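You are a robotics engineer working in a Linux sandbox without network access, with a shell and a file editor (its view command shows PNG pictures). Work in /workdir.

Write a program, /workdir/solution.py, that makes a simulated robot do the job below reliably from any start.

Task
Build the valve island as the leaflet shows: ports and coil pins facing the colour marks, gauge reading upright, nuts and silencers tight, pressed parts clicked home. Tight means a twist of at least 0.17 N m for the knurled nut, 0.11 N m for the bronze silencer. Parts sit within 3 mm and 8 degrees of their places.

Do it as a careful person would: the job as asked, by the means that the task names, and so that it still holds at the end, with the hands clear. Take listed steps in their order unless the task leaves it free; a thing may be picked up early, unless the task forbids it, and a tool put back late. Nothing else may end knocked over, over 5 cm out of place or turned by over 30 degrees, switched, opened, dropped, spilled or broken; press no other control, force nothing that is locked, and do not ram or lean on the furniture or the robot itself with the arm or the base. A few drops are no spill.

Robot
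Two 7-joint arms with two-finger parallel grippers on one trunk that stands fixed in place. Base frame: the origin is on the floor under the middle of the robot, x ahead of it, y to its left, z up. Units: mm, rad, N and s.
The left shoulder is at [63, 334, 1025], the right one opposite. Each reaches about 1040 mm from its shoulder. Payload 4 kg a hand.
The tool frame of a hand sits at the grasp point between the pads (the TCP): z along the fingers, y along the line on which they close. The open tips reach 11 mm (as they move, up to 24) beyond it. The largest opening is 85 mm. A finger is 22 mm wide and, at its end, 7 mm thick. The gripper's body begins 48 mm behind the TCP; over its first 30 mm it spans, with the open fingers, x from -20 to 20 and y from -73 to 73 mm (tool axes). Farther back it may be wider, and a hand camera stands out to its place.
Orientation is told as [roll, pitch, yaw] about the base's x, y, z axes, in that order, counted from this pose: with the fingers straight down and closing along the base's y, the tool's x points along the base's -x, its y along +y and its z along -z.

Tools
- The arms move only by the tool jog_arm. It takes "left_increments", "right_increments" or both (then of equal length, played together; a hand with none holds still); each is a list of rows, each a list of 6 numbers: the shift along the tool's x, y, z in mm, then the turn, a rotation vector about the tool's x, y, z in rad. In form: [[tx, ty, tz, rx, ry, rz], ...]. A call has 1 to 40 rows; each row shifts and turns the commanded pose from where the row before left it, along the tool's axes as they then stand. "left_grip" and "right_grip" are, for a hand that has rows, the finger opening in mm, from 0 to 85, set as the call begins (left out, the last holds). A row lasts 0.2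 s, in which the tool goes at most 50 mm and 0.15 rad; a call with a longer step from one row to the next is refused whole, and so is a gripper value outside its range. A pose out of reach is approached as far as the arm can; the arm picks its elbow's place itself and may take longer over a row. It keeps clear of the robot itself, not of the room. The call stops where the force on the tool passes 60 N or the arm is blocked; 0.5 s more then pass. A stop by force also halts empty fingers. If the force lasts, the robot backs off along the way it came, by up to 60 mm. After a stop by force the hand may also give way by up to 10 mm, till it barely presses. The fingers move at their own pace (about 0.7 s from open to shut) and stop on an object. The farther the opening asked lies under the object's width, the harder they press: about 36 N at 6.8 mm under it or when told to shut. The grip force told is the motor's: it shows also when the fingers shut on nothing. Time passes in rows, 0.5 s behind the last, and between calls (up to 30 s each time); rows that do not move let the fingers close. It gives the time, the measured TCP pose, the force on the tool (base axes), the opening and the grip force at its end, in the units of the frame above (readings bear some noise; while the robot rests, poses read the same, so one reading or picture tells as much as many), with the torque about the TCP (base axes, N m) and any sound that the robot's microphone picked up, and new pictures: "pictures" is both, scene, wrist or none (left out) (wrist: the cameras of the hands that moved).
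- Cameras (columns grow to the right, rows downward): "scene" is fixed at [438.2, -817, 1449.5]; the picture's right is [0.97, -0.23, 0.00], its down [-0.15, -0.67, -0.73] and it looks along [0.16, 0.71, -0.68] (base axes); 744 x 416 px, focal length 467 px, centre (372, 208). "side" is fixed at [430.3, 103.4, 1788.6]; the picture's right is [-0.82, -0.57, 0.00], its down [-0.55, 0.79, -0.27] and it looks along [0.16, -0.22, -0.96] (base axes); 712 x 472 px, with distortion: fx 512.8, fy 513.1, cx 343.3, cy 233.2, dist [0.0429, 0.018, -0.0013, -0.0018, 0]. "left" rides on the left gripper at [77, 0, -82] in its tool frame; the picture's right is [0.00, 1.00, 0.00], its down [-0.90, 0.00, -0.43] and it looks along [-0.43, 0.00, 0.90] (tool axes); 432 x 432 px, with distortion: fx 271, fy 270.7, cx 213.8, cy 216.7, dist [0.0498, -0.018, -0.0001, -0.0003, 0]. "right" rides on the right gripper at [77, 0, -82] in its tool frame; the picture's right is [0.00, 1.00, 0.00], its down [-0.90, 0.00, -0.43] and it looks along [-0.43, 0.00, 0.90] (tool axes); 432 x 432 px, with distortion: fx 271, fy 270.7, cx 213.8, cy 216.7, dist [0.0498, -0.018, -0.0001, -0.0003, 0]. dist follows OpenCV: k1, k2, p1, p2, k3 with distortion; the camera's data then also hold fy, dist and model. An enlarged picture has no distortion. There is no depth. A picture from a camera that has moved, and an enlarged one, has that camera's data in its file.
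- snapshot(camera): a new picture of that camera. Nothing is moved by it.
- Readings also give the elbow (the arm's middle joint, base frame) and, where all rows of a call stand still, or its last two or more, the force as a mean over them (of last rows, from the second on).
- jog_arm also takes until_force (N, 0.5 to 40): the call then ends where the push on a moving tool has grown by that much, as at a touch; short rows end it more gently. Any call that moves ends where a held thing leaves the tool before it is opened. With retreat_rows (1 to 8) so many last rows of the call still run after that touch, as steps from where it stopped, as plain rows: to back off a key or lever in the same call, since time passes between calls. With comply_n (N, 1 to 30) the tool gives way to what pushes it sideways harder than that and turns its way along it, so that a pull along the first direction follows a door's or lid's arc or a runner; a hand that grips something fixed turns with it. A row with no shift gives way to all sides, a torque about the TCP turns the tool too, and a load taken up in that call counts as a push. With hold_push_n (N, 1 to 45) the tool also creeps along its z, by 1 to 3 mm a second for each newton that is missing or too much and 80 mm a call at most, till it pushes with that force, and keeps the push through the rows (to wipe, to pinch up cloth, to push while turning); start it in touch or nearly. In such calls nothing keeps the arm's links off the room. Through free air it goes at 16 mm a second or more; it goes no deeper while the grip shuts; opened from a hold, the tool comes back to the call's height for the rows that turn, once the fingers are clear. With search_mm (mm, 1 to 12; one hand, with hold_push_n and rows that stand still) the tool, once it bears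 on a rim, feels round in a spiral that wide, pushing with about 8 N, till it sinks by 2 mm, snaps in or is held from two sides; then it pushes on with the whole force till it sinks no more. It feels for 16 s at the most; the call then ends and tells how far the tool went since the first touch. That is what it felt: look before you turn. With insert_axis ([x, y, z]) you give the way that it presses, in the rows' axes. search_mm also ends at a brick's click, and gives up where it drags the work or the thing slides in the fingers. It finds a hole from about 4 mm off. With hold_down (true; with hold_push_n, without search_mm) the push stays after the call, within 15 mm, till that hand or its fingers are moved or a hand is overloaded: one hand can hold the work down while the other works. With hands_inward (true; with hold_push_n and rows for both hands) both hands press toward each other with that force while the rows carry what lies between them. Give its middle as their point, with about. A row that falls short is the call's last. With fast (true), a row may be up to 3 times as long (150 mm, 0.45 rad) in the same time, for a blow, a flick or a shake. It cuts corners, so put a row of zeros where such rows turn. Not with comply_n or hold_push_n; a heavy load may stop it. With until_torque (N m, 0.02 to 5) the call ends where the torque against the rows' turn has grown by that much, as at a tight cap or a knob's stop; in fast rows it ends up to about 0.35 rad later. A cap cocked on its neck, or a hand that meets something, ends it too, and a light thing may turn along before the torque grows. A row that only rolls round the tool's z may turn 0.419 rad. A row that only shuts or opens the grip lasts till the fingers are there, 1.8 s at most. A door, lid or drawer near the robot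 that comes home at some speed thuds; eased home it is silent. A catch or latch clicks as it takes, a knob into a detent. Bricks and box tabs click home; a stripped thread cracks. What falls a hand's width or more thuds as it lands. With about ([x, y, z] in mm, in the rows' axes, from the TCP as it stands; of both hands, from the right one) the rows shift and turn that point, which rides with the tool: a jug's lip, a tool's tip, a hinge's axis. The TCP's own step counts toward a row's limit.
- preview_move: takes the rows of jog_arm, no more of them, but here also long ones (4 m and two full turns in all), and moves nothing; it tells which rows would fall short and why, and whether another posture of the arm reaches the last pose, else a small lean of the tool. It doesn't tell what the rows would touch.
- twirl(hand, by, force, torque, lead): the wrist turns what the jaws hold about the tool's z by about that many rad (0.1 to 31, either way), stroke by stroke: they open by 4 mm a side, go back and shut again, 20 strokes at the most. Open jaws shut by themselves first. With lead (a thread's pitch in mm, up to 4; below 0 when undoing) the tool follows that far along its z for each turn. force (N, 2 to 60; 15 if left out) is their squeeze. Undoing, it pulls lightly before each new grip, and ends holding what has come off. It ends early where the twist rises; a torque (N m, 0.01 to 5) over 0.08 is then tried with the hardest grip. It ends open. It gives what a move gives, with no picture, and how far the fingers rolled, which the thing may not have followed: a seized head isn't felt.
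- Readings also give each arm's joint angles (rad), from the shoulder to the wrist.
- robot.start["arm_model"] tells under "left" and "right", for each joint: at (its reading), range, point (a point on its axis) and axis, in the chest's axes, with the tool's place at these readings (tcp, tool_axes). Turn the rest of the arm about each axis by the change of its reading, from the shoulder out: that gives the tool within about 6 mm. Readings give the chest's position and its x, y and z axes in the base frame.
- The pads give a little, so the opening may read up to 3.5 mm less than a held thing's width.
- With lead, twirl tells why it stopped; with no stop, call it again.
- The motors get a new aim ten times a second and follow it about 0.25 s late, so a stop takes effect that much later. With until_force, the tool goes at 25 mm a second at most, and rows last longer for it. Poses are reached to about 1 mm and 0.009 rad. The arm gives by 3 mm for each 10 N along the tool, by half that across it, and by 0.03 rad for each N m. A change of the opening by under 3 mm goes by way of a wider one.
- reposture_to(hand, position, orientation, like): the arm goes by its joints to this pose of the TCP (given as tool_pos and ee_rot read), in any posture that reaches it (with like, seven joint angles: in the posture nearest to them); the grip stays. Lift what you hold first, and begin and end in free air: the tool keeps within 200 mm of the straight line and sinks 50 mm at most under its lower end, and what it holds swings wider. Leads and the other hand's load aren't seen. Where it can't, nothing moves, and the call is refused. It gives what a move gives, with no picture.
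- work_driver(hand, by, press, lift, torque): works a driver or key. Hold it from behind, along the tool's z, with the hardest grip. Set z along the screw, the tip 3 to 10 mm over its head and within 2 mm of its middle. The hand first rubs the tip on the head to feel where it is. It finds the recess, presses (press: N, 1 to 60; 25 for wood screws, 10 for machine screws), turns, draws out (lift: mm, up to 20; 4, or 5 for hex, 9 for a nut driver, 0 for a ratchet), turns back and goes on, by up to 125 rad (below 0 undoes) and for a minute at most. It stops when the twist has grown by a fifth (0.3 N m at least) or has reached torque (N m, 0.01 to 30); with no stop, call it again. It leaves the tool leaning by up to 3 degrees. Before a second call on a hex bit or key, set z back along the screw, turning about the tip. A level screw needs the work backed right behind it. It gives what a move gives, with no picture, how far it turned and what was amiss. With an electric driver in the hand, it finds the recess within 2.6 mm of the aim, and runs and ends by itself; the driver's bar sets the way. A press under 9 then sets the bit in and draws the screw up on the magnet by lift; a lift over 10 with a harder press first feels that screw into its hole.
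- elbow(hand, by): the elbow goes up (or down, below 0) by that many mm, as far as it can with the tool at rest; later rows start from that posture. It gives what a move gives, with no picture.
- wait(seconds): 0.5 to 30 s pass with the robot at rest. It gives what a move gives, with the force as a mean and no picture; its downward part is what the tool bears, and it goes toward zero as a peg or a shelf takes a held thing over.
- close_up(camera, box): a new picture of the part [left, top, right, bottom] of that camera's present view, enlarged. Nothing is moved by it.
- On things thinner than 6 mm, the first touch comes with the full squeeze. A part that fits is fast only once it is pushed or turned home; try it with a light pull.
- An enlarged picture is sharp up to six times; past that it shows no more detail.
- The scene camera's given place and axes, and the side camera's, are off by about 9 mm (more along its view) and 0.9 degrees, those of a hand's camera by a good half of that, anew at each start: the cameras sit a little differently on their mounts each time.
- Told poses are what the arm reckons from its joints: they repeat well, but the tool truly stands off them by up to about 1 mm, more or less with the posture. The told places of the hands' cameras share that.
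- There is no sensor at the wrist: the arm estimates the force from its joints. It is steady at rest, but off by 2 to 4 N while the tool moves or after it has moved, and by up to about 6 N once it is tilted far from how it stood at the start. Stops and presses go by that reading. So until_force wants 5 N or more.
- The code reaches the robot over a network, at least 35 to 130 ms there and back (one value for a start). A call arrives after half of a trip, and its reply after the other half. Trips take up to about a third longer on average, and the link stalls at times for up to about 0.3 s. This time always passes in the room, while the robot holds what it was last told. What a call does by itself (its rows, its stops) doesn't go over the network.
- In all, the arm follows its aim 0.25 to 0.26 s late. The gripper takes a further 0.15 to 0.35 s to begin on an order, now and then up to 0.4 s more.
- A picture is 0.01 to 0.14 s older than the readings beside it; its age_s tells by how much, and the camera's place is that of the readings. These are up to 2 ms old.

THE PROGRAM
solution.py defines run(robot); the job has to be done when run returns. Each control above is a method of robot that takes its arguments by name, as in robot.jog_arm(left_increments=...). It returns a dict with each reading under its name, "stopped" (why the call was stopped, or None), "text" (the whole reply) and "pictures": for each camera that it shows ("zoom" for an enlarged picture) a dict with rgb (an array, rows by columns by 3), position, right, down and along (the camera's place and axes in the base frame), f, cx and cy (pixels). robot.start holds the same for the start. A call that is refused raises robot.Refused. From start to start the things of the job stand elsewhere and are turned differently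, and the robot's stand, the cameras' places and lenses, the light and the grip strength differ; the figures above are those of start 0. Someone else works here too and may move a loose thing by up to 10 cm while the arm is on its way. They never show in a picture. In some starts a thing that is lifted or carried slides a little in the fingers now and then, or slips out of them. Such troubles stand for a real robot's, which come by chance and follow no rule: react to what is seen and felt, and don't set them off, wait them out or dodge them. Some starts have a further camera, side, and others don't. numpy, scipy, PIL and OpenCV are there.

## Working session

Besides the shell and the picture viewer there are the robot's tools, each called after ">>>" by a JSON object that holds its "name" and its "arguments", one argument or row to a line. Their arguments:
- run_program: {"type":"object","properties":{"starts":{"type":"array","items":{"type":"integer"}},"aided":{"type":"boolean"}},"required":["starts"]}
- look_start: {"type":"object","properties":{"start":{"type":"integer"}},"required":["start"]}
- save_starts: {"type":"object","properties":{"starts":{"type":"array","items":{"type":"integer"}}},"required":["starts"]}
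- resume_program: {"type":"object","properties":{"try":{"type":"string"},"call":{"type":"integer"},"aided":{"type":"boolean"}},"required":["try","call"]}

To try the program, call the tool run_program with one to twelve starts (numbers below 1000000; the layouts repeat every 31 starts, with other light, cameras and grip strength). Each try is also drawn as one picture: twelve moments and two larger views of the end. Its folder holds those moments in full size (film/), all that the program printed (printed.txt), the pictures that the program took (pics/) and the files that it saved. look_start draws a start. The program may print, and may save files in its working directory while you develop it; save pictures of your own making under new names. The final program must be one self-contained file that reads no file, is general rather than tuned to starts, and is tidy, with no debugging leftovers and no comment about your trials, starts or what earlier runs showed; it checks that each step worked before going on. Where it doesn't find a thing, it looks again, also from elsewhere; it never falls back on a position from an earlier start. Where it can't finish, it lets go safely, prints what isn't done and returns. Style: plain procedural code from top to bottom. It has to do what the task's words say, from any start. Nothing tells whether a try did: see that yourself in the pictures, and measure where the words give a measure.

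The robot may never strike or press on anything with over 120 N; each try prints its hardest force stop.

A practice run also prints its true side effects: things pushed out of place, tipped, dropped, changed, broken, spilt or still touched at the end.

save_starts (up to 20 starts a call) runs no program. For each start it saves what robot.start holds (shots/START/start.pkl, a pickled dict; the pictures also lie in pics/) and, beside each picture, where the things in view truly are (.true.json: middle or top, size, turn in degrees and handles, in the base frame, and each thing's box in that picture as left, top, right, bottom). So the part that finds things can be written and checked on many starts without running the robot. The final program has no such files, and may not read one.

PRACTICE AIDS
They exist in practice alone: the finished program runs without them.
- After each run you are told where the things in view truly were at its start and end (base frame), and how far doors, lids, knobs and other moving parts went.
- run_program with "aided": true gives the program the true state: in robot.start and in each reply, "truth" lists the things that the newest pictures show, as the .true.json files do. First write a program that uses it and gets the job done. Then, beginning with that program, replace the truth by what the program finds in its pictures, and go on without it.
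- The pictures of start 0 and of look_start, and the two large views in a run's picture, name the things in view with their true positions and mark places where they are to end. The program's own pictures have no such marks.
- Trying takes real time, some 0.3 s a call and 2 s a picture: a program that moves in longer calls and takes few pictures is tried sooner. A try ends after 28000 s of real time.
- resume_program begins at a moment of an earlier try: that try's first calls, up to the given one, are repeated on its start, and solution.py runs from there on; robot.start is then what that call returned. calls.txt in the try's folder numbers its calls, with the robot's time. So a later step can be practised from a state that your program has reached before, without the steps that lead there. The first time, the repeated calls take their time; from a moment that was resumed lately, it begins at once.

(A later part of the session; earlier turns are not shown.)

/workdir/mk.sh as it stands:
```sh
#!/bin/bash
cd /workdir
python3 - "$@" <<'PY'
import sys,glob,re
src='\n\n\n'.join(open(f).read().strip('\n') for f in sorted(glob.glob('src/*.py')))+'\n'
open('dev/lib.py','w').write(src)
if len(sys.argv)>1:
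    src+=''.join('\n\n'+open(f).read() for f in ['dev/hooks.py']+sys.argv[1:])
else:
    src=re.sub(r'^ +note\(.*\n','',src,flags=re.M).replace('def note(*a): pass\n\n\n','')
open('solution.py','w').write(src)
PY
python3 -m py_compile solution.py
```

```bash
cd /workdir && cat src/00_head.py src/10_geometry.py src/20_models.py src/30_arms.py src/40_pictures.py
```

```text
"""Builds the valve island: valves and plate, coils, nuts, silencers, then gauge and coupling.

Lengths are in mm. A pose is a 4 x 4 matrix, in the base frame unless said otherwise.
"""
from functools import lru_cache

import cv2
import numpy as np
from numpy.linalg import inv, norm
from scipy.optimize import least_squares
from scipy.spatial.transform import Rotation

HANDS = ("left", "right")
SIDE = {"left": 1, "right": -1}

# All that is known of the robot and the bench; filled in as the job goes on.
world = {}


def note(*a): pass
# ---------------------------------------------------------------- geometry

def shift(x=0.0, y=0.0, z=0.0):
    pose = np.eye(4)
    pose[:3, 3] = x, y, z
    return pose


def turn(axis, degrees):
    """A turn about the x, y or z axis."""
    i, j = {"x": (1, 2), "y": (2, 0), "z": (0, 1)}[axis]
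    c, s = np.cos(np.radians(degrees)), np.sin(np.radians(degrees))
    pose = np.eye(4)
    pose[i, i], pose[i, j], pose[j, i], pose[j, j] = c, -s, s, c
    return pose


def twist(six):
    """A shift and a rotation vector as one pose."""
    pose = shift(*six[:3])
    pose[:3, :3] = cv2.Rodrigues(np.array(six[3:6], float))[0]
    return pose


def untwist(pose):
    return np.r_[pose[:3, 3], Rotation.from_matrix(pose[:3, :3]).as_rotvec()]


def apply(pose, points):
    return np.asarray(points, float) @ pose[:3, :3].T + pose[:3, 3]


def unit(vectors):
    return vectors / np.maximum(norm(vectors, axis=-1, keepdims=True), 1e-9)


def solid(lower, upper, colour, smooth=False):
    """The convex body between two rings of corners, with points sampled along its edges."""
    n = len(lower)
    corners = np.vstack([lower, upper])
    ahead = np.roll(np.arange(n), -1)
    axis = upper.mean(0) - lower.mean(0)
    normals = unit(np.vstack([np.cross(lower[ahead] - lower, upper - lower), -axis, axis]))
    offsets = np.sum(normals * np.vstack([lower, lower[0], upper[0]]), 1)
    samples = []
    for i, j in enumerate(ahead):
        for a, b, other, soft in ((i, j, n, False), (n + i, n + j, n + 1, False), (j, n + j, j, smooth)):
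            edge = corners[b] - corners[a]
            count = int(np.ceil(norm(edge) / 1.5 - 0.2))
            for k in range(count):
                samples.append(np.r_[corners[a] + edge * (k + 0.5) / count, unit(edge),
                                     normals[i], normals[other], soft])
    return {"corners": corners, "normals": normals, "offsets": offsets, "colour": colour,
            "edges": np.array(samples)}


def box(x0, x1, y0, y1, z0, z1, colour=None):
    ring = np.array([[x0, y0, 0], [x1, y0, 0], [x1, y1, 0], [x0, y1, 0]], float)
    return solid(ring + [0, 0, z0], ring + [0, 0, z1], colour)


def drum(r0, r1, z0, z1, colour=None, at=np.eye(4), sides=24):
    """A cylinder or cone about the z axis of the pose 'at'."""
    angles = np.arange(sides) * 2 * np.pi / sides
    ring = np.c_[np.cos(angles), np.sin(angles), np.zeros(sides)]
    return solid(apply(at, ring * r0 + [0, 0, z0]), apply(at, ring * r1 + [0, 0, z1]), colour, sides > 6)


def placed(solids, pose):
    """The solids' corners and faces once they stand at a pose."""
    result = []
    for body in solids:
        normals = body["normals"] @ pose[:3, :3].T
        result.append({"corners": apply(pose, body["corners"]), "normals": normals,
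                       "offsets": body["offsets"] + normals @ pose[:3, 3], "colour": body["colour"]})
    return result


def moved(body, offset):
    """A solid shifted by an offset, edges and all."""
    return {**placed([body], shift(*offset))[0], "edges": body["edges"] + np.r_[offset, np.zeros(10)]}


def corners_of(solids):
    return np.vstack([body["corners"] for body in solids])


def tilt_of(pose):
    return np.degrees(np.arccos(np.clip(pose[..., 2, 2], -1, 1)))


def hidden(points, eye, solids, shrink=0.2):
    """Which points one of the solids hides from the eye."""
    result = np.zeros(len(points), bool)
    for body in solids:
        outside = points @ body["normals"].T - body["offsets"] + shrink
        rate = (eye - points) @ body["normals"].T + 1e-9
        crossing = -outside / rate
        enters = np.where(rate < 0, crossing, 0).max(1)
        leaves = np.where(rate > 0, crossing, 1).min(1)
        result |= enters < leaves
    return result
# ---------------------------------------------------------------- the things

# The manifold's frame lies on its top at the middle station; x points away from the colour marks.
BENCH_HEIGHT = 740.0
MANIFOLD_HEIGHT = 36.0
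STATIONS = (108.0, 54.0, 0.0, -54.0, -108.0)
EXHAUST_PORTS = ((26.0, -162.0), (-26.0, -162.0))
GAUGE_PORT = (26.0, -220.0)
AIR_PORT = (-30.0, -220.0)
VALVE_COLOURS = ("red", "yellow", "green", "blue")


# A part's frame lies under its middle or bore, and is turned like the manifold's once it is fitted.
def valve_solids(colour):
    solids = [box(-30, 30, -15, 15, 0, 9.5), box(-29.7, 29.7, -14.7, 14.7, 9.5, 27.8, colour),
              drum(4.5, 4.5, 28, 58, at=shift(8)), drum(4, 4, 58, 69.5, at=shift(8)),
              drum(3, 3, 27.8, 28, at=shift(-23.3))]
    for side in (-1, 1):
        port = shift(0, 7 * side, 18) @ turn("y", -90)
        solids += [drum(5, 5, 30, 37.3, at=port), drum(5, 5, 37.3, 39.3, at=port),
                   box(-8, 20, 13 * side - 1.2, 13 * side + 1.2, 27.8, 30, colour)]
    return solids


def silencer_solids(collar):
    cone = drum(9.5, 8.5, 17, 42.4, "bronze")
    cone["edges"][cone["edges"][:, 2] > 42, -1] = True       # its top is rounded off
    return [cone, collar, drum(6.3, 6.3, 0, 8, "yellow")]


SOLIDS = {
    **{colour + " valve": valve_solids(colour) for colour in VALVE_COLOURS},
    "plate": [box(-29.7, 29.7, -14.7, 14.7, 0.3, 15.8, "black"), box(-30, 30, -15, 15, 0, 9.5, "black"),
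              drum(2.8, 2.8, -0.1, 0, "black", shift(21)), drum(2.8, 2.8, -0.1, 0, "black", shift(-21))],
    "coil": [box(-16, 12, -10.8, 10.8, 0, 30, "black"), drum(5, 5, 30, 30.1, "black"), drum(5, 5, -0.1, 0, "black"),
             box(-26, -16, -3.2, 3.2, 23.2, 24), box(-26, -16, 5.1, 5.9, 7.7, 14), box(-26, -16, -5.9, -5.1, 7.7, 14)],
    "nut": [drum(11.9, 11.9, 4, 14.2, "yellow"), drum(9.5, 9.5, 0, 4, "yellow"),
            drum(4.3, 4.3, 14.9, 15), drum(4.3, 4.3, -0.1, 0)],
    "silencer": silencer_solids(drum(10.6, 10.6, 8, 17, "yellow")),
    "coupling": [drum(11.5, 11.5, 25.5, 45.3, "blue"), drum(10.2, 10.2, 14, 25.5), drum(5, 5, 0, 14),
                 drum(9, 9, 45.3, 52), drum(5.4, 5.4, 52, 52.1, "blue")],
    "gauge": [drum(19.7, 19.7, 22, 40, "black"), drum(18.1, 18.1, 40, 40.1, "white"), drum(7, 7, 14, 22),
              drum(4, 4, 0, 14)],
}
# From close by it shows how a silencer's hexagon is turned.
CLOSE_SHAPES = {"silencer": [silencer_solids(drum(11.5, 11.5, 8, 17, "yellow", turn("z", spin), 6))
                             for spin in range(0, 60, 10)]}
KEY_COLOUR = {**{colour + " valve": colour for colour in VALVE_COLOURS}, "plate": "black", "coil": "black",
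              "nut": "yellow", "silencer": "bronze", "coupling": "blue", "gauge": "white"}
COUNT = {kind: {"coil": 4, "nut": 4, "silencer": 2}.get(kind, 1) for kind in SOLIDS}
ROUND = ("nut", "silencer", "coupling", "gauge")
# Parts that look much the same either way up, and the turn that takes the one way to the other.
TURNED_OVER = {kind: shift(z=height) @ turn("x", 180) for kind, height in (("plate", 15.8), ("coil", 30), ("nut", 15))}
STEM_LENGTH = {"silencer": 8.0, "coupling": 14.0, "gauge": 14.0}
DIAL_HEIGHT = 40.0
NEEDLE_HEADING = 135.0      # where the gauge's needle rests when its dial reads upright

# What is fixed to the bench, in the manifold's frame.
BENCH = box(-278, 226, -651, 545, -37, -36)
MANIFOLD = box(-52, 52, -250, 135, -36, 0)
BLOCK = box(-48, 67, -432, -317, -36, -16)
SCREW_TABS = [box(24, 46, -265, 151, -36, -31), box(-46, -24, -265, 151, -36, -31), box(-1, 20, -446, -303, -36, -31)]
MANIFOLD_PAINTED = ([box(-53, -43, -121, 121, -14, 0)],
                    [drum(9, 9, 0, 2, at=shift(*port)) for port in (GAUGE_PORT, AIR_PORT)],
                    [box(-15, 15, station - 9, station + 9, -1, 0) for station in STATIONS])
WALL = box(224, 400, -800, 700, -36, 900)

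# The leaflet's frame lies at the middle of its lower edge, its z running up the sheet.
LEAFLET_LEAN = 15.0
LEAFLET = box(0, 3, -210, 210, 0, 303)
LEAFLET_PRINT = box(0, 1, -205, 205, 40, 303)
LEAFLET_FOOT = placed([box(0, 121, -210, 210, 0, 3)], turn("y", -LEAFLET_LEAN))[0]


# The steps of the leaflet, in its order: each part and its place in the manifold's frame.
STEPS = ([(colour + " valve", (0, y, 0)) for colour, y in zip(VALVE_COLOURS, STATIONS)]
         + [("plate", (0, STATIONS[4], 0))]
         + [("coil", (8, y, 28)) for y in STATIONS[:4]]
         + [("nut", (8, y, 58)) for y in STATIONS[:4]]
         + [("silencer", (*port, -7.7)) for port in EXHAUST_PORTS]
         + [("gauge", (*GAUGE_PORT, -12)), ("coupling", (*AIR_PORT, -12))])

# How far above its place a part meets the rim of its pins, stem or port, and how far once it has entered.
ENTRY = {"valve": (8.0, 4.5), "plate": (8.0, 4.5), "coil": (42.0, 30.0), "nut": (12.0, 9.8),
         "silencer": (8.0, 6.8), "gauge": (13.5, 10.5), "coupling": (13.5, 10.5)}

# For screwing: the hand's lean, how far its heading may stray, its opening and fingertip height while rolling,
# the rounds that it takes, the fingertip height while tightening, and the twist that counts as tight (N m).
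THREADS = {"nut": {"lean": 25, "heading": 28, "opening": 26.5, "rolling": 7.5, "rounds": 23,
                   "tightening": 7.0, "twist": 0.17},
           "silencer": {"lean": 16, "heading": 90, "opening": 21.0, "rolling": 27.0, "rounds": 17,
                        "tightening": 13.0, "twist": 0.11}}
STROKE = 36         # degrees that a tightening stroke goes to either side
FIRST_TURN = 40     # degrees that start a thread before the part is let go

# What the manifold's top shows round the places of the parts.
LANDMARKS = ([box(-15, 15, y - 9, y + 9, 0, 0.1) for y in STATIONS]
             + [drum(3, 3, 0.1, 0.2, at=shift(x, y)) for x in (-9, 0, 9) for y in STATIONS]
             + [drum(6.5, 6.5, 0, 0.1, at=shift(*port)) for port in EXHAUST_PORTS]
             + [drum(bore + rim, bore + rim, top - 0.1, top, at=shift(*port))
                for rim, top in ((4.1, 1.4), (0, 1.5)) for port, bore in ((GAUGE_PORT, 4.3), (AIR_PORT, 5.3))])


def middle_of(kind):
    """The middle of a part's coloured body."""
    return next(body for body in SOLIDS[kind] if body["colour"])["corners"].mean(0)


def cloud_of(kind):
    """Points along a part's edges."""
    return np.vstack([body["edges"][::4, :3] for body in SOLIDS[kind]])


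def fingertip(opening):
    """How far the fingertips reach beyond the TCP."""
    return np.sqrt(57.15 ** 2 - (opening / 2 - 5) ** 2) - 32.8


def slab(half_width, lower, upper):
    """A body of one width between two cuts, each given as (from y, to y, z)."""
    rings = [np.array([[-half_width, y0, z], [half_width, y0, z], [half_width, y1, z], [-half_width, y1, z]], float)
             for y0, y1, z in (lower, upper)]
    return solid(*rings, None)


def finger_solids(opening):
    """Both fingers in the tool's frame: pad, back, knuckle, links and root."""
    tip, y = fingertip(opening), opening / 2
    finger = [box(-11, 11, y, y + 7.3, tip - 38, tip), slab(8, (y, y + 14, tip - 33), (y, y + 12, tip - 9)),
              slab(13.5, (y + 2, y + 28, tip - 44), (y + 2, y + 14, tip - 33)),
              slab(19.5, (5, 21, -77), (y + 1, y + 15, tip - 38)),
              slab(13.5, (40, 73, -78), (y + 14, y + 28, tip - 44)), box(-20, 20, 0, 28, -78, -48)]
    return finger + placed(finger, turn("z", 180))


# The rest of the hand: palm, cable box, camera, the wrist's own camera; and rings round the last link.
HAND_BOXES = [box(-32, 32, -68, 68, -95, -72), box(-56, -37, -20, 20, -118, -82), box(37, 97, -17, 17, -118, -80),
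              box(40, 85, -47, 47, -170, -138)]
HAND_RINGS = corners_of([drum(46, 50, z, z - 15, sides=14) for z in range(-95, -380, -30)])
# ---------------------------------------------------------------- arms

FINGERS_DOWN = turn("x", 180)       # the hand's camera is on the side away from the robot
UPPER_ARM = 421.0
FOREARM = 314.5
WRIST_BEHIND_TCP = 309.5
CAMERA_LEAN = 25.5
CAMERA_MOUNT = shift(77, 0, -82) @ turn("y", -CAMERA_LEAN) @ turn("z", 90)
REST_JOINTS = [-1.12, 0.61, -1.47, 1.77, 0.67, 1.27, -0.49]     # either arm at rest, its elbow up and out


def command(name, **arguments):
    reply = getattr(world["robot"], name)(**arguments)
    if "left_tool_pos" in reply:
        world["reading"] = reply
    sounds = "".join(line for line in reply["text"].splitlines() if line.startswith("heard"))
    if "snap" in sounds:
        world["clicked"] = True
    if "pop" in sounds:
        world["sprung"] = (working_hand(), apply(tool_pose(working_hand()), [0, 0, 20]))
    return reply


def reading(hand, name):
    return np.array(world["reading"][hand + "_" + name], float)


def tool_pose(hand):
    roll, pitch, yaw = np.degrees(reading(hand, "ee_rot"))
    return shift(*reading(hand, "tool_pos")) @ turn("z", yaw) @ turn("y", pitch) @ turn("x", roll) @ turn("y", 180)


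def aimed(point, heading, lean):
    """The tool at a point, its fingers leaning toward a heading, its camera on top."""
    return shift(*point) @ turn("z", heading) @ turn("y", -lean) @ FINGERS_DOWN


def shoulder(hand):
    return np.array([60.0, 330.0 * SIDE[hand], 1025.0])


def bearing(hand, point):
    way = np.asarray(point)[..., :2] - shoulder(hand)[:2]
    return np.degrees(np.arctan2(way[..., 1], way[..., 0]))


def wrapped(degrees):
    return (degrees + 180) % 360 - 180


def wrist(poses):
    return poses[..., :3, 3] - WRIST_BEHIND_TCP * poses[..., :3, 2]


def heading_of(poses):
    """Where the tool's camera would point to if the tool were set upright."""
    axes = poses[..., :3, :3] * [1, -1, -1]
    return np.degrees(np.arctan2(axes[..., 1, 0] - axes[..., 0, 1], axes[..., 0, 0] + axes[..., 1, 1]))


def wrist_turn(hand, poses):
    """How far the last joint is turned at each pose, if the elbow stands up and out."""
    way = wrist(poses) - shoulder(hand)
    span = np.clip(norm(way, axis=-1, keepdims=True), 250, 725)
    outward = unit(np.cross([0, 0, SIDE[hand]], way))
    to_elbow = unit(outward + SIDE[hand] * np.cross(unit(way), outward))
    along = (span ** 2 + FOREARM ** 2 - UPPER_ARM ** 2) / (2 * span)
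    forearm = along * unit(way) - np.sqrt(FOREARM ** 2 - along ** 2) * to_elbow
    return np.degrees(np.arctan2(*(np.sum(forearm * poses[..., :3, axis], -1) for axis in (1, 0))))


def coordinates(hand, pose, turned=None):
    """Place, lean and heading, the heading counted so that no move crosses the last joint's stop."""
    turned = wrist_turn(hand, pose) if turned is None else turned
    middle = bearing(hand, wrist(pose)) - 50 * SIDE[hand]
    heading = middle + wrapped(heading_of(pose) - turned - middle) + turned
    lean = untwist(pose @ FINGERS_DOWN @ turn("z", -heading))
    return np.r_[pose[:3, 3], lean[3:], heading]


def path_through(hand, poses, mm, rad, turned=None):
    """The poses, with steps of at most mm and rad filled in between."""
    stages = [coordinates(hand, poses[0], turned)]
    for pose in poses[1:]:
        first = stages[-1]
        way = coordinates(hand, pose) - first
        if abs(wrapped(way[6])) < 35:
            way[6] = wrapped(way[6])
        count = int(np.ceil(max(norm(way[:3]) / mm, (norm(way[3:6]) + abs(np.radians(way[6]))) / rad) - 1e-6))
        stages += [first + way * (i + 1) / count for i in range(count)]
    return [twist(stage) @ turn("z", stage[6]) @ FINGERS_DOWN for stage in stages]


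def rows_of(path):
    return [untwist(inv(a) @ b).tolist() for a, b in zip(path, path[1:])]


def rows_through(hand, poses, mm=45.0, rad=0.13):
    """The rows that take the tool from where it is through the poses."""
    last_joint = np.degrees(reading(hand, "joint angles")[6])
    return rows_of(path_through(hand, [tool_pose(hand), *poses], mm, rad, -SIDE[hand] * last_joint))


def jog(hand, rows, grip=None, **options):
    if grip is not None:
        options[hand + "_grip"] = float(np.clip(grip, 0, 85))
    for first in range(0, len(rows), 40):
        reply = command("jog_arm", **{hand + "_increments": rows[first:first + 40]}, **options)
        if reply["stopped"]:
            break
    return reply


def still(count):
    return [[0.0] * 6] * count


def set_fingers(hand, opening):
    jog(hand, still(1), opening)


def error_to(hand, pose):
    """How far the tool is from a pose, in mm and degrees."""
    error = untwist(inv(tool_pose(hand)) @ pose)
    return norm(error[:3]), np.degrees(norm(error[3:]))


def move(hand, *poses, mm=45.0, rad=0.13, grip=None, within=3.0):
    """Goes through the poses and trims the last one. Tells whether the tool got there."""
    reply = jog(hand, rows_through(hand, poses, mm, rad) + still(1), grip)
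    for _ in range(4):
        off, askew = error_to(hand, poses[-1])
        if reply["stopped"] or off > 25 or askew > 10 or (off < within and askew < within):
            break
        reply = jog(hand, rows_through(hand, poses[-1:], 10.0) + still(1))
    off, askew = error_to(hand, poses[-1])
    return not reply["stopped"] and off < 3 and askew < 3


def viewpoint(point, distance, heading, lean=CAMERA_LEAN):
    """The tool pose from which the hand's camera looks straight at a point."""
    camera = aimed([0, 0, 0], heading, lean) @ CAMERA_MOUNT
    return aimed(np.asarray(point) - apply(camera, [0, 0, distance]), heading, lean)


def rest_pose(hand):
    return aimed([450, 400 * SIDE[hand], 1000], 0, 5)


def working_hand():
    return max(HANDS, key=lambda hand: error_to(hand, rest_pose(hand))[0])
# ---------------------------------------------------------------- pictures

FAINT_EDGE = 0.6        # a step in tone that counts as half an edge


def tones(rgb):
    """The picture smoothed and evenly exposed, with its dark tones spread."""
    return np.sqrt(cv2.GaussianBlur(np.float32(rgb * (120 / max(np.median(rgb), 1))), (0, 0), 0.7))


def photograph(hand, point=None, radius=0.0):
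    """A picture from a hand's camera: its whole view, or enlarged round a point."""
    lens = world["lens"][hand]
    size = lens["rgb"].shape[0]
    frame = [0, 0, size, size]
    if point is not None:
        x, y, z = apply(inv(tool_pose(hand) @ CAMERA_MOUNT @ world["mount error"][hand]), point)
        half = np.clip(lens["f"] * radius / z, size / 12, size / 2)
        u, v = np.clip([lens["cx"] + lens["f"] * x / z, lens["cy"] + lens["f"] * y / z], half, size - half)
        frame = [int(u - half), int(v - half), int(u - half) + int(2 * half), int(v - half) + int(2 * half)]
    shot = command("close_up", camera=hand, box=frame)["pictures"]["zoom"]
    told = shift(*shot["position"])
    told[:3, :3] = np.c_[shot["right"], shot["down"], shot["along"]]
    return {"rgb": shot["rgb"], "f": shot["f"], "centre": np.array([shot["cx"], shot["cy"]]) - 0.5,
            "zoom": shot["f"] / lens["f"], "tones": tones(shot["rgb"]),
            "told": told, "camera": told @ world["mount error"][hand],
            "tool": tool_pose(hand), "fingers": placed(finger_solids(reading(hand, "width")), tool_pose(hand))}


def project(picture, points):
    local = (np.asarray(points, float) - picture["camera"][:3, 3]) @ picture["camera"][:3, :3]
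    return picture["centre"] + picture["f"] * local[..., :2] / np.maximum(local[..., 2:], 1.0)


def on_level(picture, pixels, z):
    """Where the rays through pixels meet a level plane."""
    flat = (np.asarray(pixels, float) - picture["centre"]) / picture["f"]
    rays = np.concatenate([flat, np.ones_like(flat[..., :1])], -1) @ picture["camera"][:3, :3].T
    eye = picture["camera"][:3, 3]
    return eye + rays * (z - eye[2]) / rays[..., 2:]


def sample(image, pixels):
    pixels = pixels.astype(np.float32)
    return cv2.remap(image, pixels[..., 0], pixels[..., 1], cv2.INTER_LINEAR)


def grid(half_x, half_y, step):
    """Points of the plane z = 0, with x along the rows and y along the columns."""
    x, y = np.meshgrid(np.arange(-half_x, half_x + step / 2, step),
                       np.arange(-half_y, half_y + step / 2, step), indexing="ij")
    return np.dstack([x, y, np.zeros_like(x)])


def best_match(image, pattern):
    """How well the pattern fits at best, and how many rows and columns off the middle it does."""
    scores = np.nan_to_num(cv2.matchTemplate(image, pattern, cv2.TM_CCOEFF_NORMED))
    inner = scores[1:-1, 1:-1]
    i, j = np.add(np.unravel_index(inner.argmax(), inner.shape), 1)
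    offset = []
    for (a, b, c), index, size in ((scores[i - 1:i + 2, j], i, scores.shape[0]),
                                   (scores[i, j - 1:j + 2], j, scores.shape[1])):
        offset.append(index - (size - 1) / 2 + np.clip((c - a) / (4 * b - 2 * a - 2 * c + 1e-9), -1, 1))
    return float(scores[i, j]), np.array(offset)
```

```bash
cd /workdir && cat src/42_edges.py src/45_manifold.py src/50_finding.py
```

```text
# ---------------------------------------------------------------- fitting shapes to pictures

def silhouette(picture, solids, grow=0):
    """The pixels that the solids cover."""
    mask = np.zeros(picture["rgb"].shape[:2], np.uint8)
    for body in solids:
        corners = body["corners"]
        depth = apply(inv(picture["camera"]), corners)[:, 2] - 10
        if depth.min() < 0:
            cuts = [a + (b - a) * da / (da - db) for a, da in zip(corners, depth) if da > 0
                    for b, db in zip(corners, depth) if db < 0]
            corners = np.vstack([corners[depth > 0], *cuts])
        if len(corners):
            hull = cv2.convexHull(np.round(16 * project(picture, corners)).astype(np.int32))
            cv2.fillConvexPoly(mask, hull, 1, cv2.LINE_8, 4)
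    return cv2.dilate(mask, disc(grow)) > 0


def disc(radius):
    return (norm(grid(int(radius), int(radius), 1), axis=2) <= radius + 0.3).astype(np.uint8)


def outline(picture, solids, pose, screens):
    """Points of the edges that show, the edges' directions, and the share that no screen hides."""
    eye = apply(inv(pose), picture["camera"][:3, 3])
    edges = np.vstack([body["edges"] for body in solids])
    first, second = (np.sum((eye - edges[:, :3]) * edges[:, k:k + 3], 1) > 0 for k in (6, 9))
    edges = edges[(first != second) | (first & (edges[:, 12] == 0))]
    edges = edges[~hidden(edges[:, :3], eye, solids)]
    points = apply(pose, edges[:, :3])
    pixels = project(picture, points)
    shows = (pixels > 3).all(1) & (pixels < len(picture["rgb"]) - 4).all(1)
    shows &= ~hidden(points + 3 * unit(picture["camera"][:3, 3] - points), picture["camera"][:3, 3], screens, -1.5)
    return points[shows], edges[shows, 3:6] @ pose[:3, :3].T, shows.mean()


def fit_edges(picture, solids, pose, screens, frame, play, reaches=(4.0, 2.0, 1.0), faint=FAINT_EDGE):
    """Draws a thing's pose to the edges in a picture.

    'play' is how far it may shift along and turn about the frame's axes (mm, degrees). Gives the
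    pose, the share of its edges that the picture bears out, and the share that is in view.
    """
    stiffness = np.diag(1 / np.maximum(np.r_[play[:3], np.radians(play[3:])], 1e-4) ** 2)
    pixel = apply(inv(picture["camera"]), frame[:3, 3])[2] / picture["f"]
    step = max(pixel / 2, 0.15)
    guess, change, score, share = pose, np.zeros(6), 0.0, 0.0
    for reach in reaches:
        points, directions, share = outline(picture, solids, pose, screens)
        if len(points) < 15:
            return guess, 0.0, share
        pixels = project(picture, points)
        along = (project(picture, points + 0.1 * directions) - pixels) * 10 * pixel
        across = unit(along)[:, ::-1] * [1, -1]
        offsets = step * np.arange(-int(2 * reach / step) - 9, int(2 * reach / step) + 10)
        profiles = sample(picture["tones"], pixels[:, None] + across[:, None] * offsets[:, None] / pixel)
        slopes = norm(profiles[:, 4:] - profiles[:, :-4], axis=2)
        before, slopes, after = slopes[:, :-2], slopes[:, 1:-1], slopes[:, 2:]
        peaks = (slopes > before) & (slopes >= after)
        offsets = offsets[3:-3] + peaks * step * (after - before) / (4 * slopes - 2 * before - 2 * after + 1e-6)
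        sharp = slopes - cv2.erode(slopes, np.ones((1, 13), np.uint8))
        grain = np.median(sharp[peaks]) if peaks.any() else 0
        strength = peaks * sharp ** 2 / (sharp ** 2 + np.clip(5 * grain, faint, FAINT_EDGE) ** 2)
        rates = np.stack([np.sum((project(picture, apply(frame @ twist(nudge) @ inv(frame), points)) - pixels)
                                 * across, 1) for nudge in 1e-3 * np.eye(6)], 1) * 1e3 * pixel
        lengths, begun = norm(along, axis=1), change
        for width in np.geomspace(reach, max(reach * 0.4, 0.7 * pixel), 6):
            misses = offsets - (rates @ (change - begun))[:, None]
            votes = strength * np.exp(-0.5 * (misses / width) ** 2)
            weights = votes * (lengths / (votes.sum(1) + 0.3))[:, None] / (0.5 + width) ** 2
            change = change + np.linalg.solve((rates.T * weights.sum(1)) @ rates + stiffness,
                                              rates.T @ np.sum(weights * misses, 1) - stiffness @ change)
        pose = frame @ twist(change) @ inv(frame) @ guess
        score = float(votes.max(1) @ lengths / lengths.sum())
    return pose, score, share
# ---------------------------------------------------------------- the manifold, and the cameras' true mounts

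def manifold_paint(points):
    """The colours of the manifold's top at points of its frame."""
    x, y = points[..., 0], points[..., 1]
    paint = np.empty(points.shape, np.float32)
    paint[:] = 100, 104, 110
    paint[(abs(x) < 52) & (y < 135) & (y > -251)] = 140, 140, 136
    marks = [(175, 55, 50), (190, 155, 45), (45, 130, 70), (55, 85, 165), (45, 45, 45)]
    for station, mark in zip(STATIONS, marks):
        paint[(abs(x) < 15) & (abs(y - station) < 9)] = 40
        paint[(abs(x + 48) < 4.5) & (abs(y - station) < 12)] = mark
        for dot in (-9, 0, 9):
            paint[np.hypot(x - dot, y - station) < 3] = 88
    for port in (GAUGE_PORT, AIR_PORT):
        paint[abs(np.hypot(x - port[0], y - port[1]) - 7) < 2] = 75, 145, 195
    return paint


def spot_manifold(picture):
    """The manifold's rough pose in a picture from above, and how well it fits."""
    middle = on_level(picture, picture["centre"], BENCH_HEIGHT + MANIFOLD_HEIGHT)
    pattern = cv2.blur(manifold_paint(grid(60, 204, 3) + [0, -58, 0]), (2, 2))
    image = cv2.blur(picture["rgb"].astype(np.float32), (3, 3))
    found = []
    for heading in range(-60, 61, 2):
        frame = shift(*middle) @ turn("z", heading)
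        score, offset = best_match(sample(image, project(picture, apply(frame, grid(300, 330, 3)))), pattern)
        found.append((score, frame @ shift(3 * offset[0], 3 * offset[1] + 58)))
    return max(found, key=lambda item: item[0])


def spot_gaskets(picture, manifold, reach):
    """The stations whose gaskets show, each with the pixel of its middle."""
    pattern = cv2.GaussianBlur(manifold_paint(grid(18, 13, 0.25))[..., 1], (0, 0), 1.5)
    grey = picture["rgb"].mean(2).astype(np.float32)
    seen = []
    for station in STATIONS:
        frame = manifold @ shift(y=station)
        patch = sample(grey, project(picture, apply(frame, grid(18 + reach, 13 + reach, 0.25))))
        score, offset = best_match(patch, pattern)
        if score > (0.8 if reach > 5 else 0.92):
            seen.append((station, project(picture, apply(frame, np.r_[offset * 0.25, 0]))))
    return seen


def solve_mount(pictures, manifold):
    """The camera's error on its mount, the manifold's pose and the misfit that is left, in mm."""
    def poses(values):
        return twist(values[:6]), manifold @ shift(*values[6:9]) @ turn("z", values[9])

    def misfits(values, sightings):
        error, pose = poses(values)
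        result = [values[:6] / [60, 60, 60, 0.1, 0.1, 0.1], values[8:9]]
        for picture, station, pixel in sightings:
            point = apply(pose, [0, station, 0])
            scale = norm(point - picture["told"][:3, 3]) / picture["f"]
            result.append((project({**picture, "camera": picture["told"] @ error}, point) - pixel) * scale)
        return np.concatenate(result)

    values = np.zeros(10)
    for reach in (22, 8, 2):
        error, pose = poses(values)
        sightings = [(picture, *seen) for picture in pictures
                     for seen in spot_gaskets({**picture, "camera": picture["told"] @ error}, pose, reach)]
        if len(sightings) < 8:
            return error, pose, np.inf
        solution = least_squares(misfits, values, args=(sightings,), loss="soft_l1", f_scale=0.5, x_scale="jac")
        values = solution.x
    return (*poses(values), float(np.std(solution.fun[7:])))
# ---------------------------------------------------------------- finding the things

LEAST_SCORE = 0.22
SURE_SCORE = 0.34


def find_leaflet(pictures):
    """The leaflet's pose: where its white margin stands out most from what is round it."""
    foot = [[[0, y, z] for z in (5, -3)] for y in range(-200, 201, 20)]
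    sides = [[[0, side * y, z] for y in (207.5, 212.5)] for side in (-1, 1) for z in range(8, 70, 6)]
    pictures = [picture for picture in pictures if apply(inv(world["bench"]), picture["camera"][:3, 3])[0] > -100]
    best = world["bench"] @ shift(100, -52, -MANIFOLD_HEIGHT)
    for pairs, spans, step in ((foot, (51, 0, 75), 3), (foot + sides, (3, 160, 3), 3),
                               (foot + sides, (6, 6, 12), 3), (foot + sides, (3, 3, 3), 1)):
        xs, ys, angles = (np.arange(-span, span + 1, step) for span in spans)
        poses = [best @ shift(x, y) @ turn("z", angle / 5) for x in xs for y in ys for angle in angles]
        points = np.array([apply(pose @ turn("y", LEAFLET_LEAN), pairs) for pose in poses])
        contrast = np.zeros(len(poses))
        for picture in pictures:
            inside, outside = (sample(picture["tones"].mean(2), project(picture, points[:, :, k])) for k in (0, 1))
            contrast += np.sum(np.clip(inside - outside, -1, 3) * (inside * outside > 10), 1)
        best = poses[contrast.argmax()]
    return best @ turn("y", LEAFLET_LEAN)


def fixtures():
    return placed([MANIFOLD, BLOCK], world["bench"]) + placed([LEAFLET], world["leaflet"])


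def screens_near(point, own=None):
    """What may stand between a camera and a part at this point."""
    near = [part for part in world["parts"] if part is not own and norm(part["pose"][:3, 3] - point) < 130]
    return fixtures() + [body for part in near for body in solids_of(part)[:4]]


def solids_of(part):
    return placed(SOLIDS[part["kind"]], part["pose"])


def colour_maps(picture):
    """For each colour of the parts: 1 where it shows, 0 where not, 1/2 where a fixed thing has it too."""
    bench, leaflet, zoom = world["bench"], world["leaflet"], picture["zoom"]
    fingers = silhouette(picture, picture["fingers"], 7 * zoom)
    pale = silhouette(picture, fixtures() + placed([LEAFLET_FOOT], leaflet), 2 * zoom)
    elsewhere = ~silhouette(picture, placed([BENCH], bench))
    elsewhere = cv2.dilate(elsewhere.astype(np.uint8), disc(5)) > 0
    printed = silhouette(picture, placed([LEAFLET_PRINT], leaflet))
    marks, rings, gaskets = (silhouette(picture, placed(solids, bench), 2 * zoom) for solids in MANIFOLD_PAINTED)
    known = {"black": marks | gaskets | fingers, "blue": marks | rings}

    rgb = picture["tones"] ** 2
    bare = ~(fingers | pale | elsewhere)
    rgb = rgb / np.median(rgb[bare] if bare.sum() > 2000 else rgb[~fingers], 0) * np.float32([0.96, 1.0, 1.06])
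    hue, saturation, value = cv2.split(cv2.cvtColor(rgb, cv2.COLOR_RGB2HSV))
    bare = np.float32(bare & (saturation < 0.25) & (value > 0.7) & (value < 1.8))
    window = (int(91 * zoom),) * 2
    value /= (cv2.blur(value * bare, window) + 0.02) / (cv2.blur(bare, window) + 0.02)
    shows = {"white": (value > 1.22) & (saturation < 0.2),
             "red": (abs(wrapped(hue)) < 16) & (saturation > 0.35),
             "bronze": (hue > 18) & (hue < 40) & (saturation > 0.25),
             "yellow": (hue >= 40) & (hue < 70) & (saturation > 0.2),
             "green": (hue > 110) & (hue < 175) & (saturation > 0.27),
             "blue": (hue > 205) & (hue < 240) & (saturation > 0.35),
             "black": np.clip((0.72 - value) / 0.33, 0, 1.1) * (saturation < 0.3)}
    known["white"] = pale & ~rimmed_discs(value, picture["f"] / (picture["camera"][2, 3] - BENCH_HEIGHT - 50))
    return {colour: np.float32(mask * np.where(known.get(colour, marks) | printed | elsewhere, 0.5, 1))
            for colour, mask in shows.items()}


def rimmed_discs(value, scale):
    """Where a dark rim parts a pale disc of the dial's size from its surroundings."""
    pale = np.uint8((value > 1.1) & (value > 0.8 * cv2.dilate(value, disc(3))))
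    mask = np.zeros_like(pale)
    for contour in cv2.findContours(pale, cv2.RETR_LIST, cv2.CHAIN_APPROX_SIMPLE)[0]:
        hull = cv2.convexHull(contour)
        radius = cv2.minEnclosingCircle(hull)[1]
        if 14 < radius / scale < 24 and cv2.contourArea(hull) > 2.5 * radius ** 2:
            cv2.fillConvexPoly(mask, hull, 1)
    return cv2.dilate(mask, disc(1)) > 0


def settled(kind, pose, level):
    """The pose raised or lowered till the part rests on a level."""
    return shift(z=level - apply(pose, corners_of(SOLIDS[kind]))[:, 2].min()) @ pose


def attitudes(kind, upright, step=12):
    """The ways in which a part can stand, or else lie or lean."""
    if upright:
        tilts = [np.eye(4)]
    elif kind in ROUND:
        tilts = [turn("y", angle) for angle in ((90, 180) if kind == "nut" else (30, 60, 90, 180))]
    else:
        tilts = [turn("x", 90), turn("x", -90), turn("y", 90)] + [turn("x", 180)] * (kind in ("coil", "plate"))
    return [turn("z", heading) @ tilt for tilt in tilts
            for heading in ([0] if kind in ROUND and abs(tilt[2, 2]) > 0.99 else range(0, 360, step))]


def key_colour(kind, pose):
    return "black" if kind == "gauge" and tilt_of(pose) > 75 else KEY_COLOUR[kind]


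def stencil(window, kind, pose):
    """1 where the part shows its key colour and -1 round that, scaled so that a full match sums to 1."""
    mask = np.zeros(window["rgb"].shape[:2], np.uint8)
    for body in sorted(placed(SOLIDS[kind], pose), key=lambda body: body["corners"][:, 2].mean()):
        hull = cv2.convexHull(np.round(16 * project(window, body["corners"])).astype(np.int32))
        cv2.fillConvexPoly(mask, hull, int(body["colour"] == key_colour(kind, pose)), cv2.LINE_8, 4)
    ring = cv2.dilate(mask, np.ones((5, 5), np.uint8)) - mask
    return np.float32(mask / max(mask.sum(), 100) - 0.6 * ring / max(ring.sum(), 1))


def window_on(picture, point, half):
    """A square of the picture round a point, at one pixel to the mm."""
    f = apply(inv(picture["camera"]), point)[2]
    window = {"camera": picture["camera"], "f": f, "centre": np.zeros(2), "rgb": grid(half, half, 1)}
    window["centre"] = half - project(window, point)
    window["pixels"] = picture["centre"] + (window["rgb"][..., 1::-1] + half - window["centre"]) * picture["f"] / f
    return window


def shows_dial(kind, pose):
    return kind == "gauge" and tilt_of(pose) < 45


def read_needle(picture, pose):
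    """The gauge's pose, turned about its stem as its red needle shows."""
    angles = np.radians(np.arange(360))[:, None]
    radii = np.arange(4.0, 13.0, 0.5)
    dial = np.dstack([radii * np.cos(angles), radii * np.sin(angles), np.full((360, len(radii)), DIAL_HEIGHT)])
    redness = (sample(picture["tones"], project(picture, apply(pose, dial))) @ [1, -0.55, -0.55]).mean(1)
    redness = sum(np.roll(redness, step) * (6 - abs(step)) for step in range(-5, 6))
    return pose @ turn("z", redness.argmax() - NEEDLE_HEADING)


def may_stand_in_hole(kind, pose):
    return (kind in STEM_LENGTH and tilt_of(pose) < 45 and pose[2, 3] > BENCH_HEIGHT + 3
            and top_under(pose[:3, 3]) > BENCH_HEIGHT)


def could_rest(part):
    """Whether something bears the part, and its body keeps out of the manifold and the block."""
    if may_stand_in_hole(part["kind"], part["pose"]):
        return part["level"] > top_under(part["pose"][:3, 3]) - 18
    return part["level"] <= top_under(centre_of(part)) and all(point[2] > top_under(point) for point in core_of(part))


def examine(picture, maps, kind, pose, level, screens, reaches=(4.0, 2.0, 1.0)):
    """Fits a part that rests near this pose, and scores it by its edges and colour."""
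    sway = 10 * (kind in ROUND and 10 < tilt_of(pose) < 80)
    sunk = may_stand_in_hole(kind, pose)
    pose, edges, share = fit_edges(picture, SOLIDS[kind], pose, screens, shift(*apply(pose, middle_of(kind))),
                                   [6, 6, 4 * sunk, sway, sway, 12], reaches)
    level = max(pose[2, 3], BENCH_HEIGHT + 4) if sunk else level
    if kind in ROUND:
        heading = np.degrees(np.arctan2(pose[1, 2], pose[0, 2])) if abs(pose[2, 2]) < 0.999 else 0
        pose = shift(*pose[:3, 3]) @ turn("z", heading) @ turn("y", tilt_of(pose))
    pose = settled(kind, pose, level)
    if shows_dial(kind, pose):
        pose = read_needle(picture, pose)
    window = window_on(picture, apply(pose, middle_of(kind)), 45)
    colour = float(np.sum(stencil(window, kind, pose) * sample(maps[key_colour(kind, pose)], window["pixels"])))
    return {"kind": kind, "pose": pose, "level": level, "score": edges * max(colour, 0), "share": share,
            "range": window["f"], "fitted": False, "edges": edges}


def guesses_for(picture, maps, kind, pixel, level, upright):
    """Poses of a part that match the patch of colour at a pixel, the best first."""
    point = on_level(picture, pixel, level + (middle_of(kind)[2] if upright else 15))
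    half = 42 if kind == "plate" or "valve" in kind else 28
    small, large = window_on(picture, point, half), window_on(picture, point, half + 24)
    patches = {colour: sample(maps[colour], large["pixels"]) for colour in maps}
    guesses = []
    for attitude in attitudes(kind, upright):
        pose = settled(kind, attitude, level)
        middle = apply(pose, middle_of(kind))
        pose = shift(*on_level(picture, pixel, middle[2]) - middle) @ pose
        middle = apply(pose, middle_of(kind))
        scores = cv2.matchTemplate(patches[key_colour(kind, pose)], stencil(small, kind, pose), cv2.TM_CCORR)
        _, score, _, corner = cv2.minMaxLoc(scores)
        guesses.append((score, shift(*on_level(large, project(small, middle) + corner, middle[2]) - middle) @ pose))
    guesses.sort(key=lambda guess: -guess[0])
    return [pose for score, pose in guesses[:12 if upright else 40] if score > max(0.35, 0.75 * guesses[0][0])]


def top_under(point):
    """The level of the manifold, block or bench under a point."""
    return max([BENCH_HEIGHT] + [body["corners"][:, 2].max() for body in fixtures()[:2]
                                 if (body["normals"][:4] @ point < body["offsets"][:4]).all()])


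def identify(picture, maps, kinds, pixel, upright):
    """The part that best explains a patch of colour."""
    tops = {top_under(on_level(picture, pixel, BENCH_HEIGHT + height)) for height in (35, 50)} - {BENCH_HEIGHT}
    screens = picture["fingers"] + screens_near(on_level(picture, pixel, BENCH_HEIGHT))
    rough = [examine(picture, maps, kind, pose, level, screens, (3.0,)) for kind in kinds
             for level in {BENCH_HEIGHT, *tops, *(top - upright * STEM_LENGTH.get(kind, 0) for top in tops)}
             for pose in guesses_for(picture, maps, kind, pixel, level, upright)]
    rough = [part for part in rough if part["share"] > 0.5 and could_rest(part)]
    rough.sort(key=lambda part: -part["score"])
    found = [examine(picture, maps, part["kind"], part["pose"], part["level"], screens)
             for part in rough[:4 if upright else 8]]
    found = [part for part in found if upright or tilt_of(part["pose"]) > 12]
    return max(found, key=lambda part: part["score"], default={"score": 0.0})


def worth(part):
    """How far a sighting can be trusted."""
    return part["score"] * part["share"] / np.sqrt(part["range"])


def take_stock(picture, thorough=True, anew=None):
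    """Brings the list of loose parts up to date with what a picture shows.

    Whatever is near the point 'anew' is made out from scratch.
    """
    maps = colour_maps(picture)
    doubted = []
    for part in sorted((part for part in world["parts"] if not part["fitted"]), key=worth):
        screens = picture["fingers"] + screens_near(part["pose"][:3, 3], part)
        if outline(picture, SOLIDS[part["kind"]], part["pose"], screens)[2] > 0.75 * part["share"]:
            seen = {**part, **examine(picture, maps, part["kind"], part["pose"], part["level"], screens)}
            faintly = seen["score"] > LEAST_SCORE or seen["edges"] > 0.4
            if anew is not None and norm(centre_of(part) - anew) < 22:
                forget(part)
                doubted += [seen] * faintly
            elif seen["score"] > SURE_SCORE and seen["edges"] > 0.5:
                if worth(seen) > 0.9 * worth(part) or norm(centre_of(seen) - centre_of(part)) > 4:
                    part.update(seen)
            elif seen["edges"] < 0.5 and (seen["range"] < 1.3 * part["range"] or seen["score"] < 0.3 * LEAST_SCORE):
                forget(part)
                doubted += [max(part, seen, key=worth)] * faintly
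    add_new_parts(picture, maps, thorough)
    for part in doubted:
        rivals = [other for other in world["parts"] if not other["fitted"] and clash(part, other)]
        if all(worth(part) > worth(other) for other in rivals):
            for other in rivals:
                forget(other)
            world["parts"].append(part)
    for kind in SOLIDS:
        ranked = sorted(parts_of(kind), key=lambda part: -part["score"])
        for part in ranked[COUNT[kind]:]:
            if part["score"] < SURE_SCORE:
                forget(part)


def parts_of(kind):
    return [part for part in world["parts"] if part["kind"] == kind]


def add_new_parts(picture, maps, thorough):
    """Explains the patches of colour that no known part accounts for."""
    margin = 4 * picture["zoom"]
    explained = silhouette(picture, [body for part in world["parts"] for body in solids_of(part)], margin)
    border = np.pad(np.zeros(np.subtract(explained.shape, 24), bool), 12, constant_values=True)
    blind = silhouette(picture, picture["fingers"], 10) | border
    blur = 4 * picture["f"] / (picture["camera"][2, 3] - BENCH_HEIGHT)
    for colour in maps:
        kinds = [kind for kind in SOLIDS if KEY_COLOUR[kind] == colour]
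        fresh = maps[colour] ** 2 * ~explained
        seeds = (cv2.GaussianBlur(fresh, (0, 0), blur) - 0.6 * cv2.blur(fresh, (int(14 * blur),) * 2)) * ~blind
        while seeds.max() > 0.35:
            maps[colour][explained] = np.minimum(maps[colour][explained], 0.25)
            pixel = cv2.minMaxLoc(seeds)[3]
            cv2.circle(seeds, pixel, int(5 * blur), 0, -1)
            part = identify(picture, maps, kinds, pixel, True)
            if thorough and part["score"] < 0.45:
                lacking = [kind for kind in kinds + ["gauge"] * (colour == "black")
                           if sum(other["score"] > SURE_SCORE for other in parts_of(kind)) < COUNT[kind]]
                lying = identify(picture, maps, lacking, pixel, False)
                part = lying if lying["score"] > 1.15 * part["score"] else part
            if part["score"] > LEAST_SCORE:
                world["parts"].append(part)
                explained |= silhouette(picture, solids_of(part), margin)
                seeds[explained] = 0


def centre_of(part):
    return apply(part["pose"], middle_of(part["kind"]))


def core_of(part):
    """A few points well inside a part."""
    return np.array([0.8 * body["corners"].mean(0) + 0.2 * centre_of(part) for body in solids_of(part)[:3]])


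def clash(part, other):
    """Whether two sightings take up the same room."""
    return (norm(centre_of(part) - centre_of(other)) < 20
            or norm(core_of(part)[:, None] - core_of(other), axis=2).min() < 11)


def forget(part):
    world["parts"] = [other for other in world["parts"] if other is not part]
```

```bash
cd /workdir && cat src/70_looking.py; python3 - <<'E'
import ast,re,collections
s=open('/workdir/solution.py').read();t=ast.parse(s)
names=collections.Counter(n.id for n in ast.walk(t) if isinstance(n,ast.Name) and isinstance(n.ctx,ast.Load))
for n in t.body:
    if isinstance(n,ast.FunctionDef):
        if not names[n.name]: print('unused func',n.name)
        loads={m.id for m in ast.walk(n) if isinstance(m,ast.Name) and isinstance(m.ctx,ast.Load)}
        st={m.id for m in ast.walk(n) if isinstance(m,ast.Name) and isinstance(m.ctx,ast.Store)}|{a.arg for a in ast.walk(n) if isinstance(a,ast.arg)}
        for u in st-loads-{'_'}: print('unused local',n.name,u)
    elif isinstance(n,ast.Assign):
        for m in ast.walk(n.targets[0]):
            if isinstance(m,ast.Name) and not names[m.id]: print('unused const',m.id)
    elif isinstance(n,(ast.Import,ast.ImportFrom)):
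        for a in n.names:
            if not names[a.asname or a.name]: print('unused import',a.name)
E
```

```text
# ---------------------------------------------------------------- looking round

def travel(hand, pose, opening=None):
    """Takes the hand over everything on the bench to a pose, where it is to have an opening."""
    width = min(float(reading(hand, "width")), 85)
    narrow, wide = sorted((width, width if opening is None else opening))
    if wide - narrow < 5 or np.isfinite(crowding(np.array([tool_pose(hand), pose]), round(wide))).all():
        return move(hand, *route(hand, tool_pose(hand), pose, wide), grip=opening)
    set_fingers(hand, narrow)
    there = move(hand, *route(hand, tool_pose(hand), pose, narrow))
    if there and opening > narrow:
        set_fingers(hand, opening)
    return there


def park(hand):
    """Takes a hand to its rest and unwinds its arm there. Tells whether anything had to move."""
    rest = rest_pose(hand)
    away = error_to(hand, rest)[0] > 20
    if away:
        (travel if "terrain" in world else move)(hand, rest)
    wound = abs(reading(hand, "joint angles") - REST_JOINTS).max() > 0.25
    if wound:
        command("reposture_to", hand=hand, position=rest[:3, 3].tolist(), like=REST_JOINTS,
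                orientation=Rotation.from_matrix((rest @ turn("y", 180))[:3, :3]).as_euler("xyz").tolist())
    return away or wound


def make_room_for(hand):
    """Parks the other hand, and this one too if its arm has drifted into a cramped posture."""
    park(HANDS[hand == HANDS[0]])
    joints = reading(hand, "joint angles")
    if joints[1] < 0.2 or joints[5] < 0 or abs(joints[2] - REST_JOINTS[2]) > 0.9:
        park(hand)


def can_reach(hand, poses):
    """Whether the empty hand can go through the poses, if need be from its rest."""
    return in_reach(hand, poses) or (park(hand) and in_reach(hand, poses))


def find_manifold():
    """The manifold's rough pose, looked for from one place after another."""
    for hand, x, y in (("left", 660, -40), ("right", 660, -40), ("left", 560, 100), ("right", 560, -150)):
        make_room_for(hand)
        move(hand, viewpoint([x, y, BENCH_HEIGHT + MANIFOLD_HEIGHT], 330, -20 * SIDE[hand]), grip=85)
        score, pose = spot_manifold(photograph(hand))
        if score > 0.4:
            return pose
    raise RuntimeError("the manifold was not found")


def calibrate(hand, manifold):
    """Finds how the hand's camera sits on its mount. Gives the manifold's pose as this arm reckons it."""
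    make_room_for(hand)
    side, pictures = SIDE[hand], []
    for farther in (0, 30):
        for y, distance, heading, lean in ((-50, 200, -20, 27), (40, 180, -65, 30), (0, 270, -35, 35),
                                           (30, 220, -20, 50), (50, 190, 25, 40), (110, 200, -5, 27)):
            move(hand, viewpoint(apply(manifold, [0, y * side, 0]), distance + farther, heading * side, lean), grip=85)
            pictures.append(photograph(hand))
        error, pose, misfit = solve_mount(pictures, manifold)
        if misfit < 0.7:
            world["mount error"][hand] = error
            return pose
    raise RuntimeError(f"the {hand} hand's camera could not make out the manifold")


def survey_views(hand, variant=0):
    """Pictures of the hand's half of the bench. Each variant looks from other places."""
    make_room_for(hand)
    dx, dy, heading = ((0, 0, 0), (45, -75, 0), (-10, 60, -30))[variant % 3]
    pictures = []
    for x, y in ((30, 120), (-210, 120), (-210, 390), (30, 390)):
        point = apply(world["manifold"][hand], [x + dx, (y + dy) * SIDE[hand] - 40, -MANIFOLD_HEIGHT])
        views = [viewpoint(point, 310, heading * SIDE[hand], lean) for lean in (CAMERA_LEAN, 33, 40)]
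        view = next((view for view in views if np.isfinite(strain(hand, view, 0))), views[0])
        if "terrain" in world:
            travel(hand, view, 85)
        else:
            move(hand, view, grip=85)
        pictures.append(photograph(hand))
    return pictures


def read_survey(pictures):
    """Takes stock of the standing parts first, and looks for lying ones while any are lacking."""
    for picture in pictures:
        take_stock(picture, thorough=False)
    for picture in pictures:
        if any(len(parts_of(kind)) < COUNT[kind] for kind in SOLIDS):
            take_stock(picture)
    map_terrain()


def get_bearings():
    """Finds the manifold, the leaflet and the loose parts."""
    for hand in HANDS:
        park(hand)
    manifold, pictures = find_manifold(), []
    for hand in HANDS:
        manifold = world["manifold"][hand] = calibrate(hand, manifold)
        pictures += survey_views(hand)
    world["bench"] = twist(np.mean([untwist(pose) for pose in world["manifold"].values()], 0))
    world["leaflet"] = find_leaflet(pictures)
    read_survey(pictures)
    for kind in SOLIDS:
        if world["searches"] < 2 and len(parts_of(kind)) < COUNT[kind]:
            search_bench(kind)


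def search_bench(kind):
    """Looks the bench over anew, from other places than before, till all parts of a kind are known."""
    world["searches"] += 1
    map_terrain()
    for hand in sorted(HANDS, key=lambda hand: -error_to(hand, rest_pose(hand))[0]):
        if len(parts_of(kind)) < COUNT[kind]:
            read_survey(survey_views(hand, world["searches"]))


def look_at(hand, point, heading, distance=200.0, radius=None, own=None):
    """Brings the camera to where it has a clear view of a point, and takes a picture."""
    make_room_for(hand)
    map_terrain()
    choices = [(turned, lean, farther) for turned in range(-180, 180, 15) for lean in (10, 20, 30, 40, 50)
               for farther in (0, 50, 100)]
    views = np.array([viewpoint(point, distance + farther, heading + turned, lean)
                      for turned, lean, farther in choices])
    costs = np.array([abs(turned) / 25 + abs(lean - 27) / 12 + farther / 40 for turned, lean, farther in choices])
    costs += 0.5 * strain(hand, views, 0) + 3 * crowding(shift(z=-15) @ views, 85)
    screens = screens_near(point, own)
    targets = point + np.array([[9, 9, 3], [9, -9, 3], [-9, 9, 3], [-9, -9, 3]])
    for index in np.flatnonzero(np.isfinite(costs)):
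        costs[index] += 2 * hidden(targets, (views[index] @ CAMERA_MOUNT)[:3, 3], screens).sum()
    for index in np.argsort(costs)[:8]:
        if np.isfinite(costs[index]) and can_reach(hand, [views[index]]):
            travel(hand, views[index], 85)
            break
    return photograph(hand) if radius is None else photograph(hand, point, radius)
unused func run
```

```bash
cd /workdir && ./mk.sh && rm -rf src_036 && cp -r src src_036 && cp solution.py solution_036.py && md5sum solution.py; sed -n 1,22p solution.py; python3 -c "print([n%31 for n in (1003,2417,35190,48271,77777,123456,654321)])"
```

```text
894dff2190a6d98306ab7ef0f1c3511c  solution.py
"""Builds the valve island: valves and plate, coils, nuts, silencers, then gauge and coupling.

Lengths are in mm. A pose is a 4 x 4 matrix, in the base frame unless said otherwise.
"""
from functools import lru_cache

import cv2
import numpy as np
from numpy.linalg import inv, norm
from scipy.optimize import least_squares
from scipy.spatial.transform import Rotation

HANDS = ("left", "right")
SIDE = {"left": 1, "right": -1}

# All that is known of the robot and the bench; filled in as the job goes on.
world = {}


# ---------------------------------------------------------------- geometry

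def shift(x=0.0, y=0.0, z=0.0):
[11, 30, 5, 4, 29, 14, 4]
```

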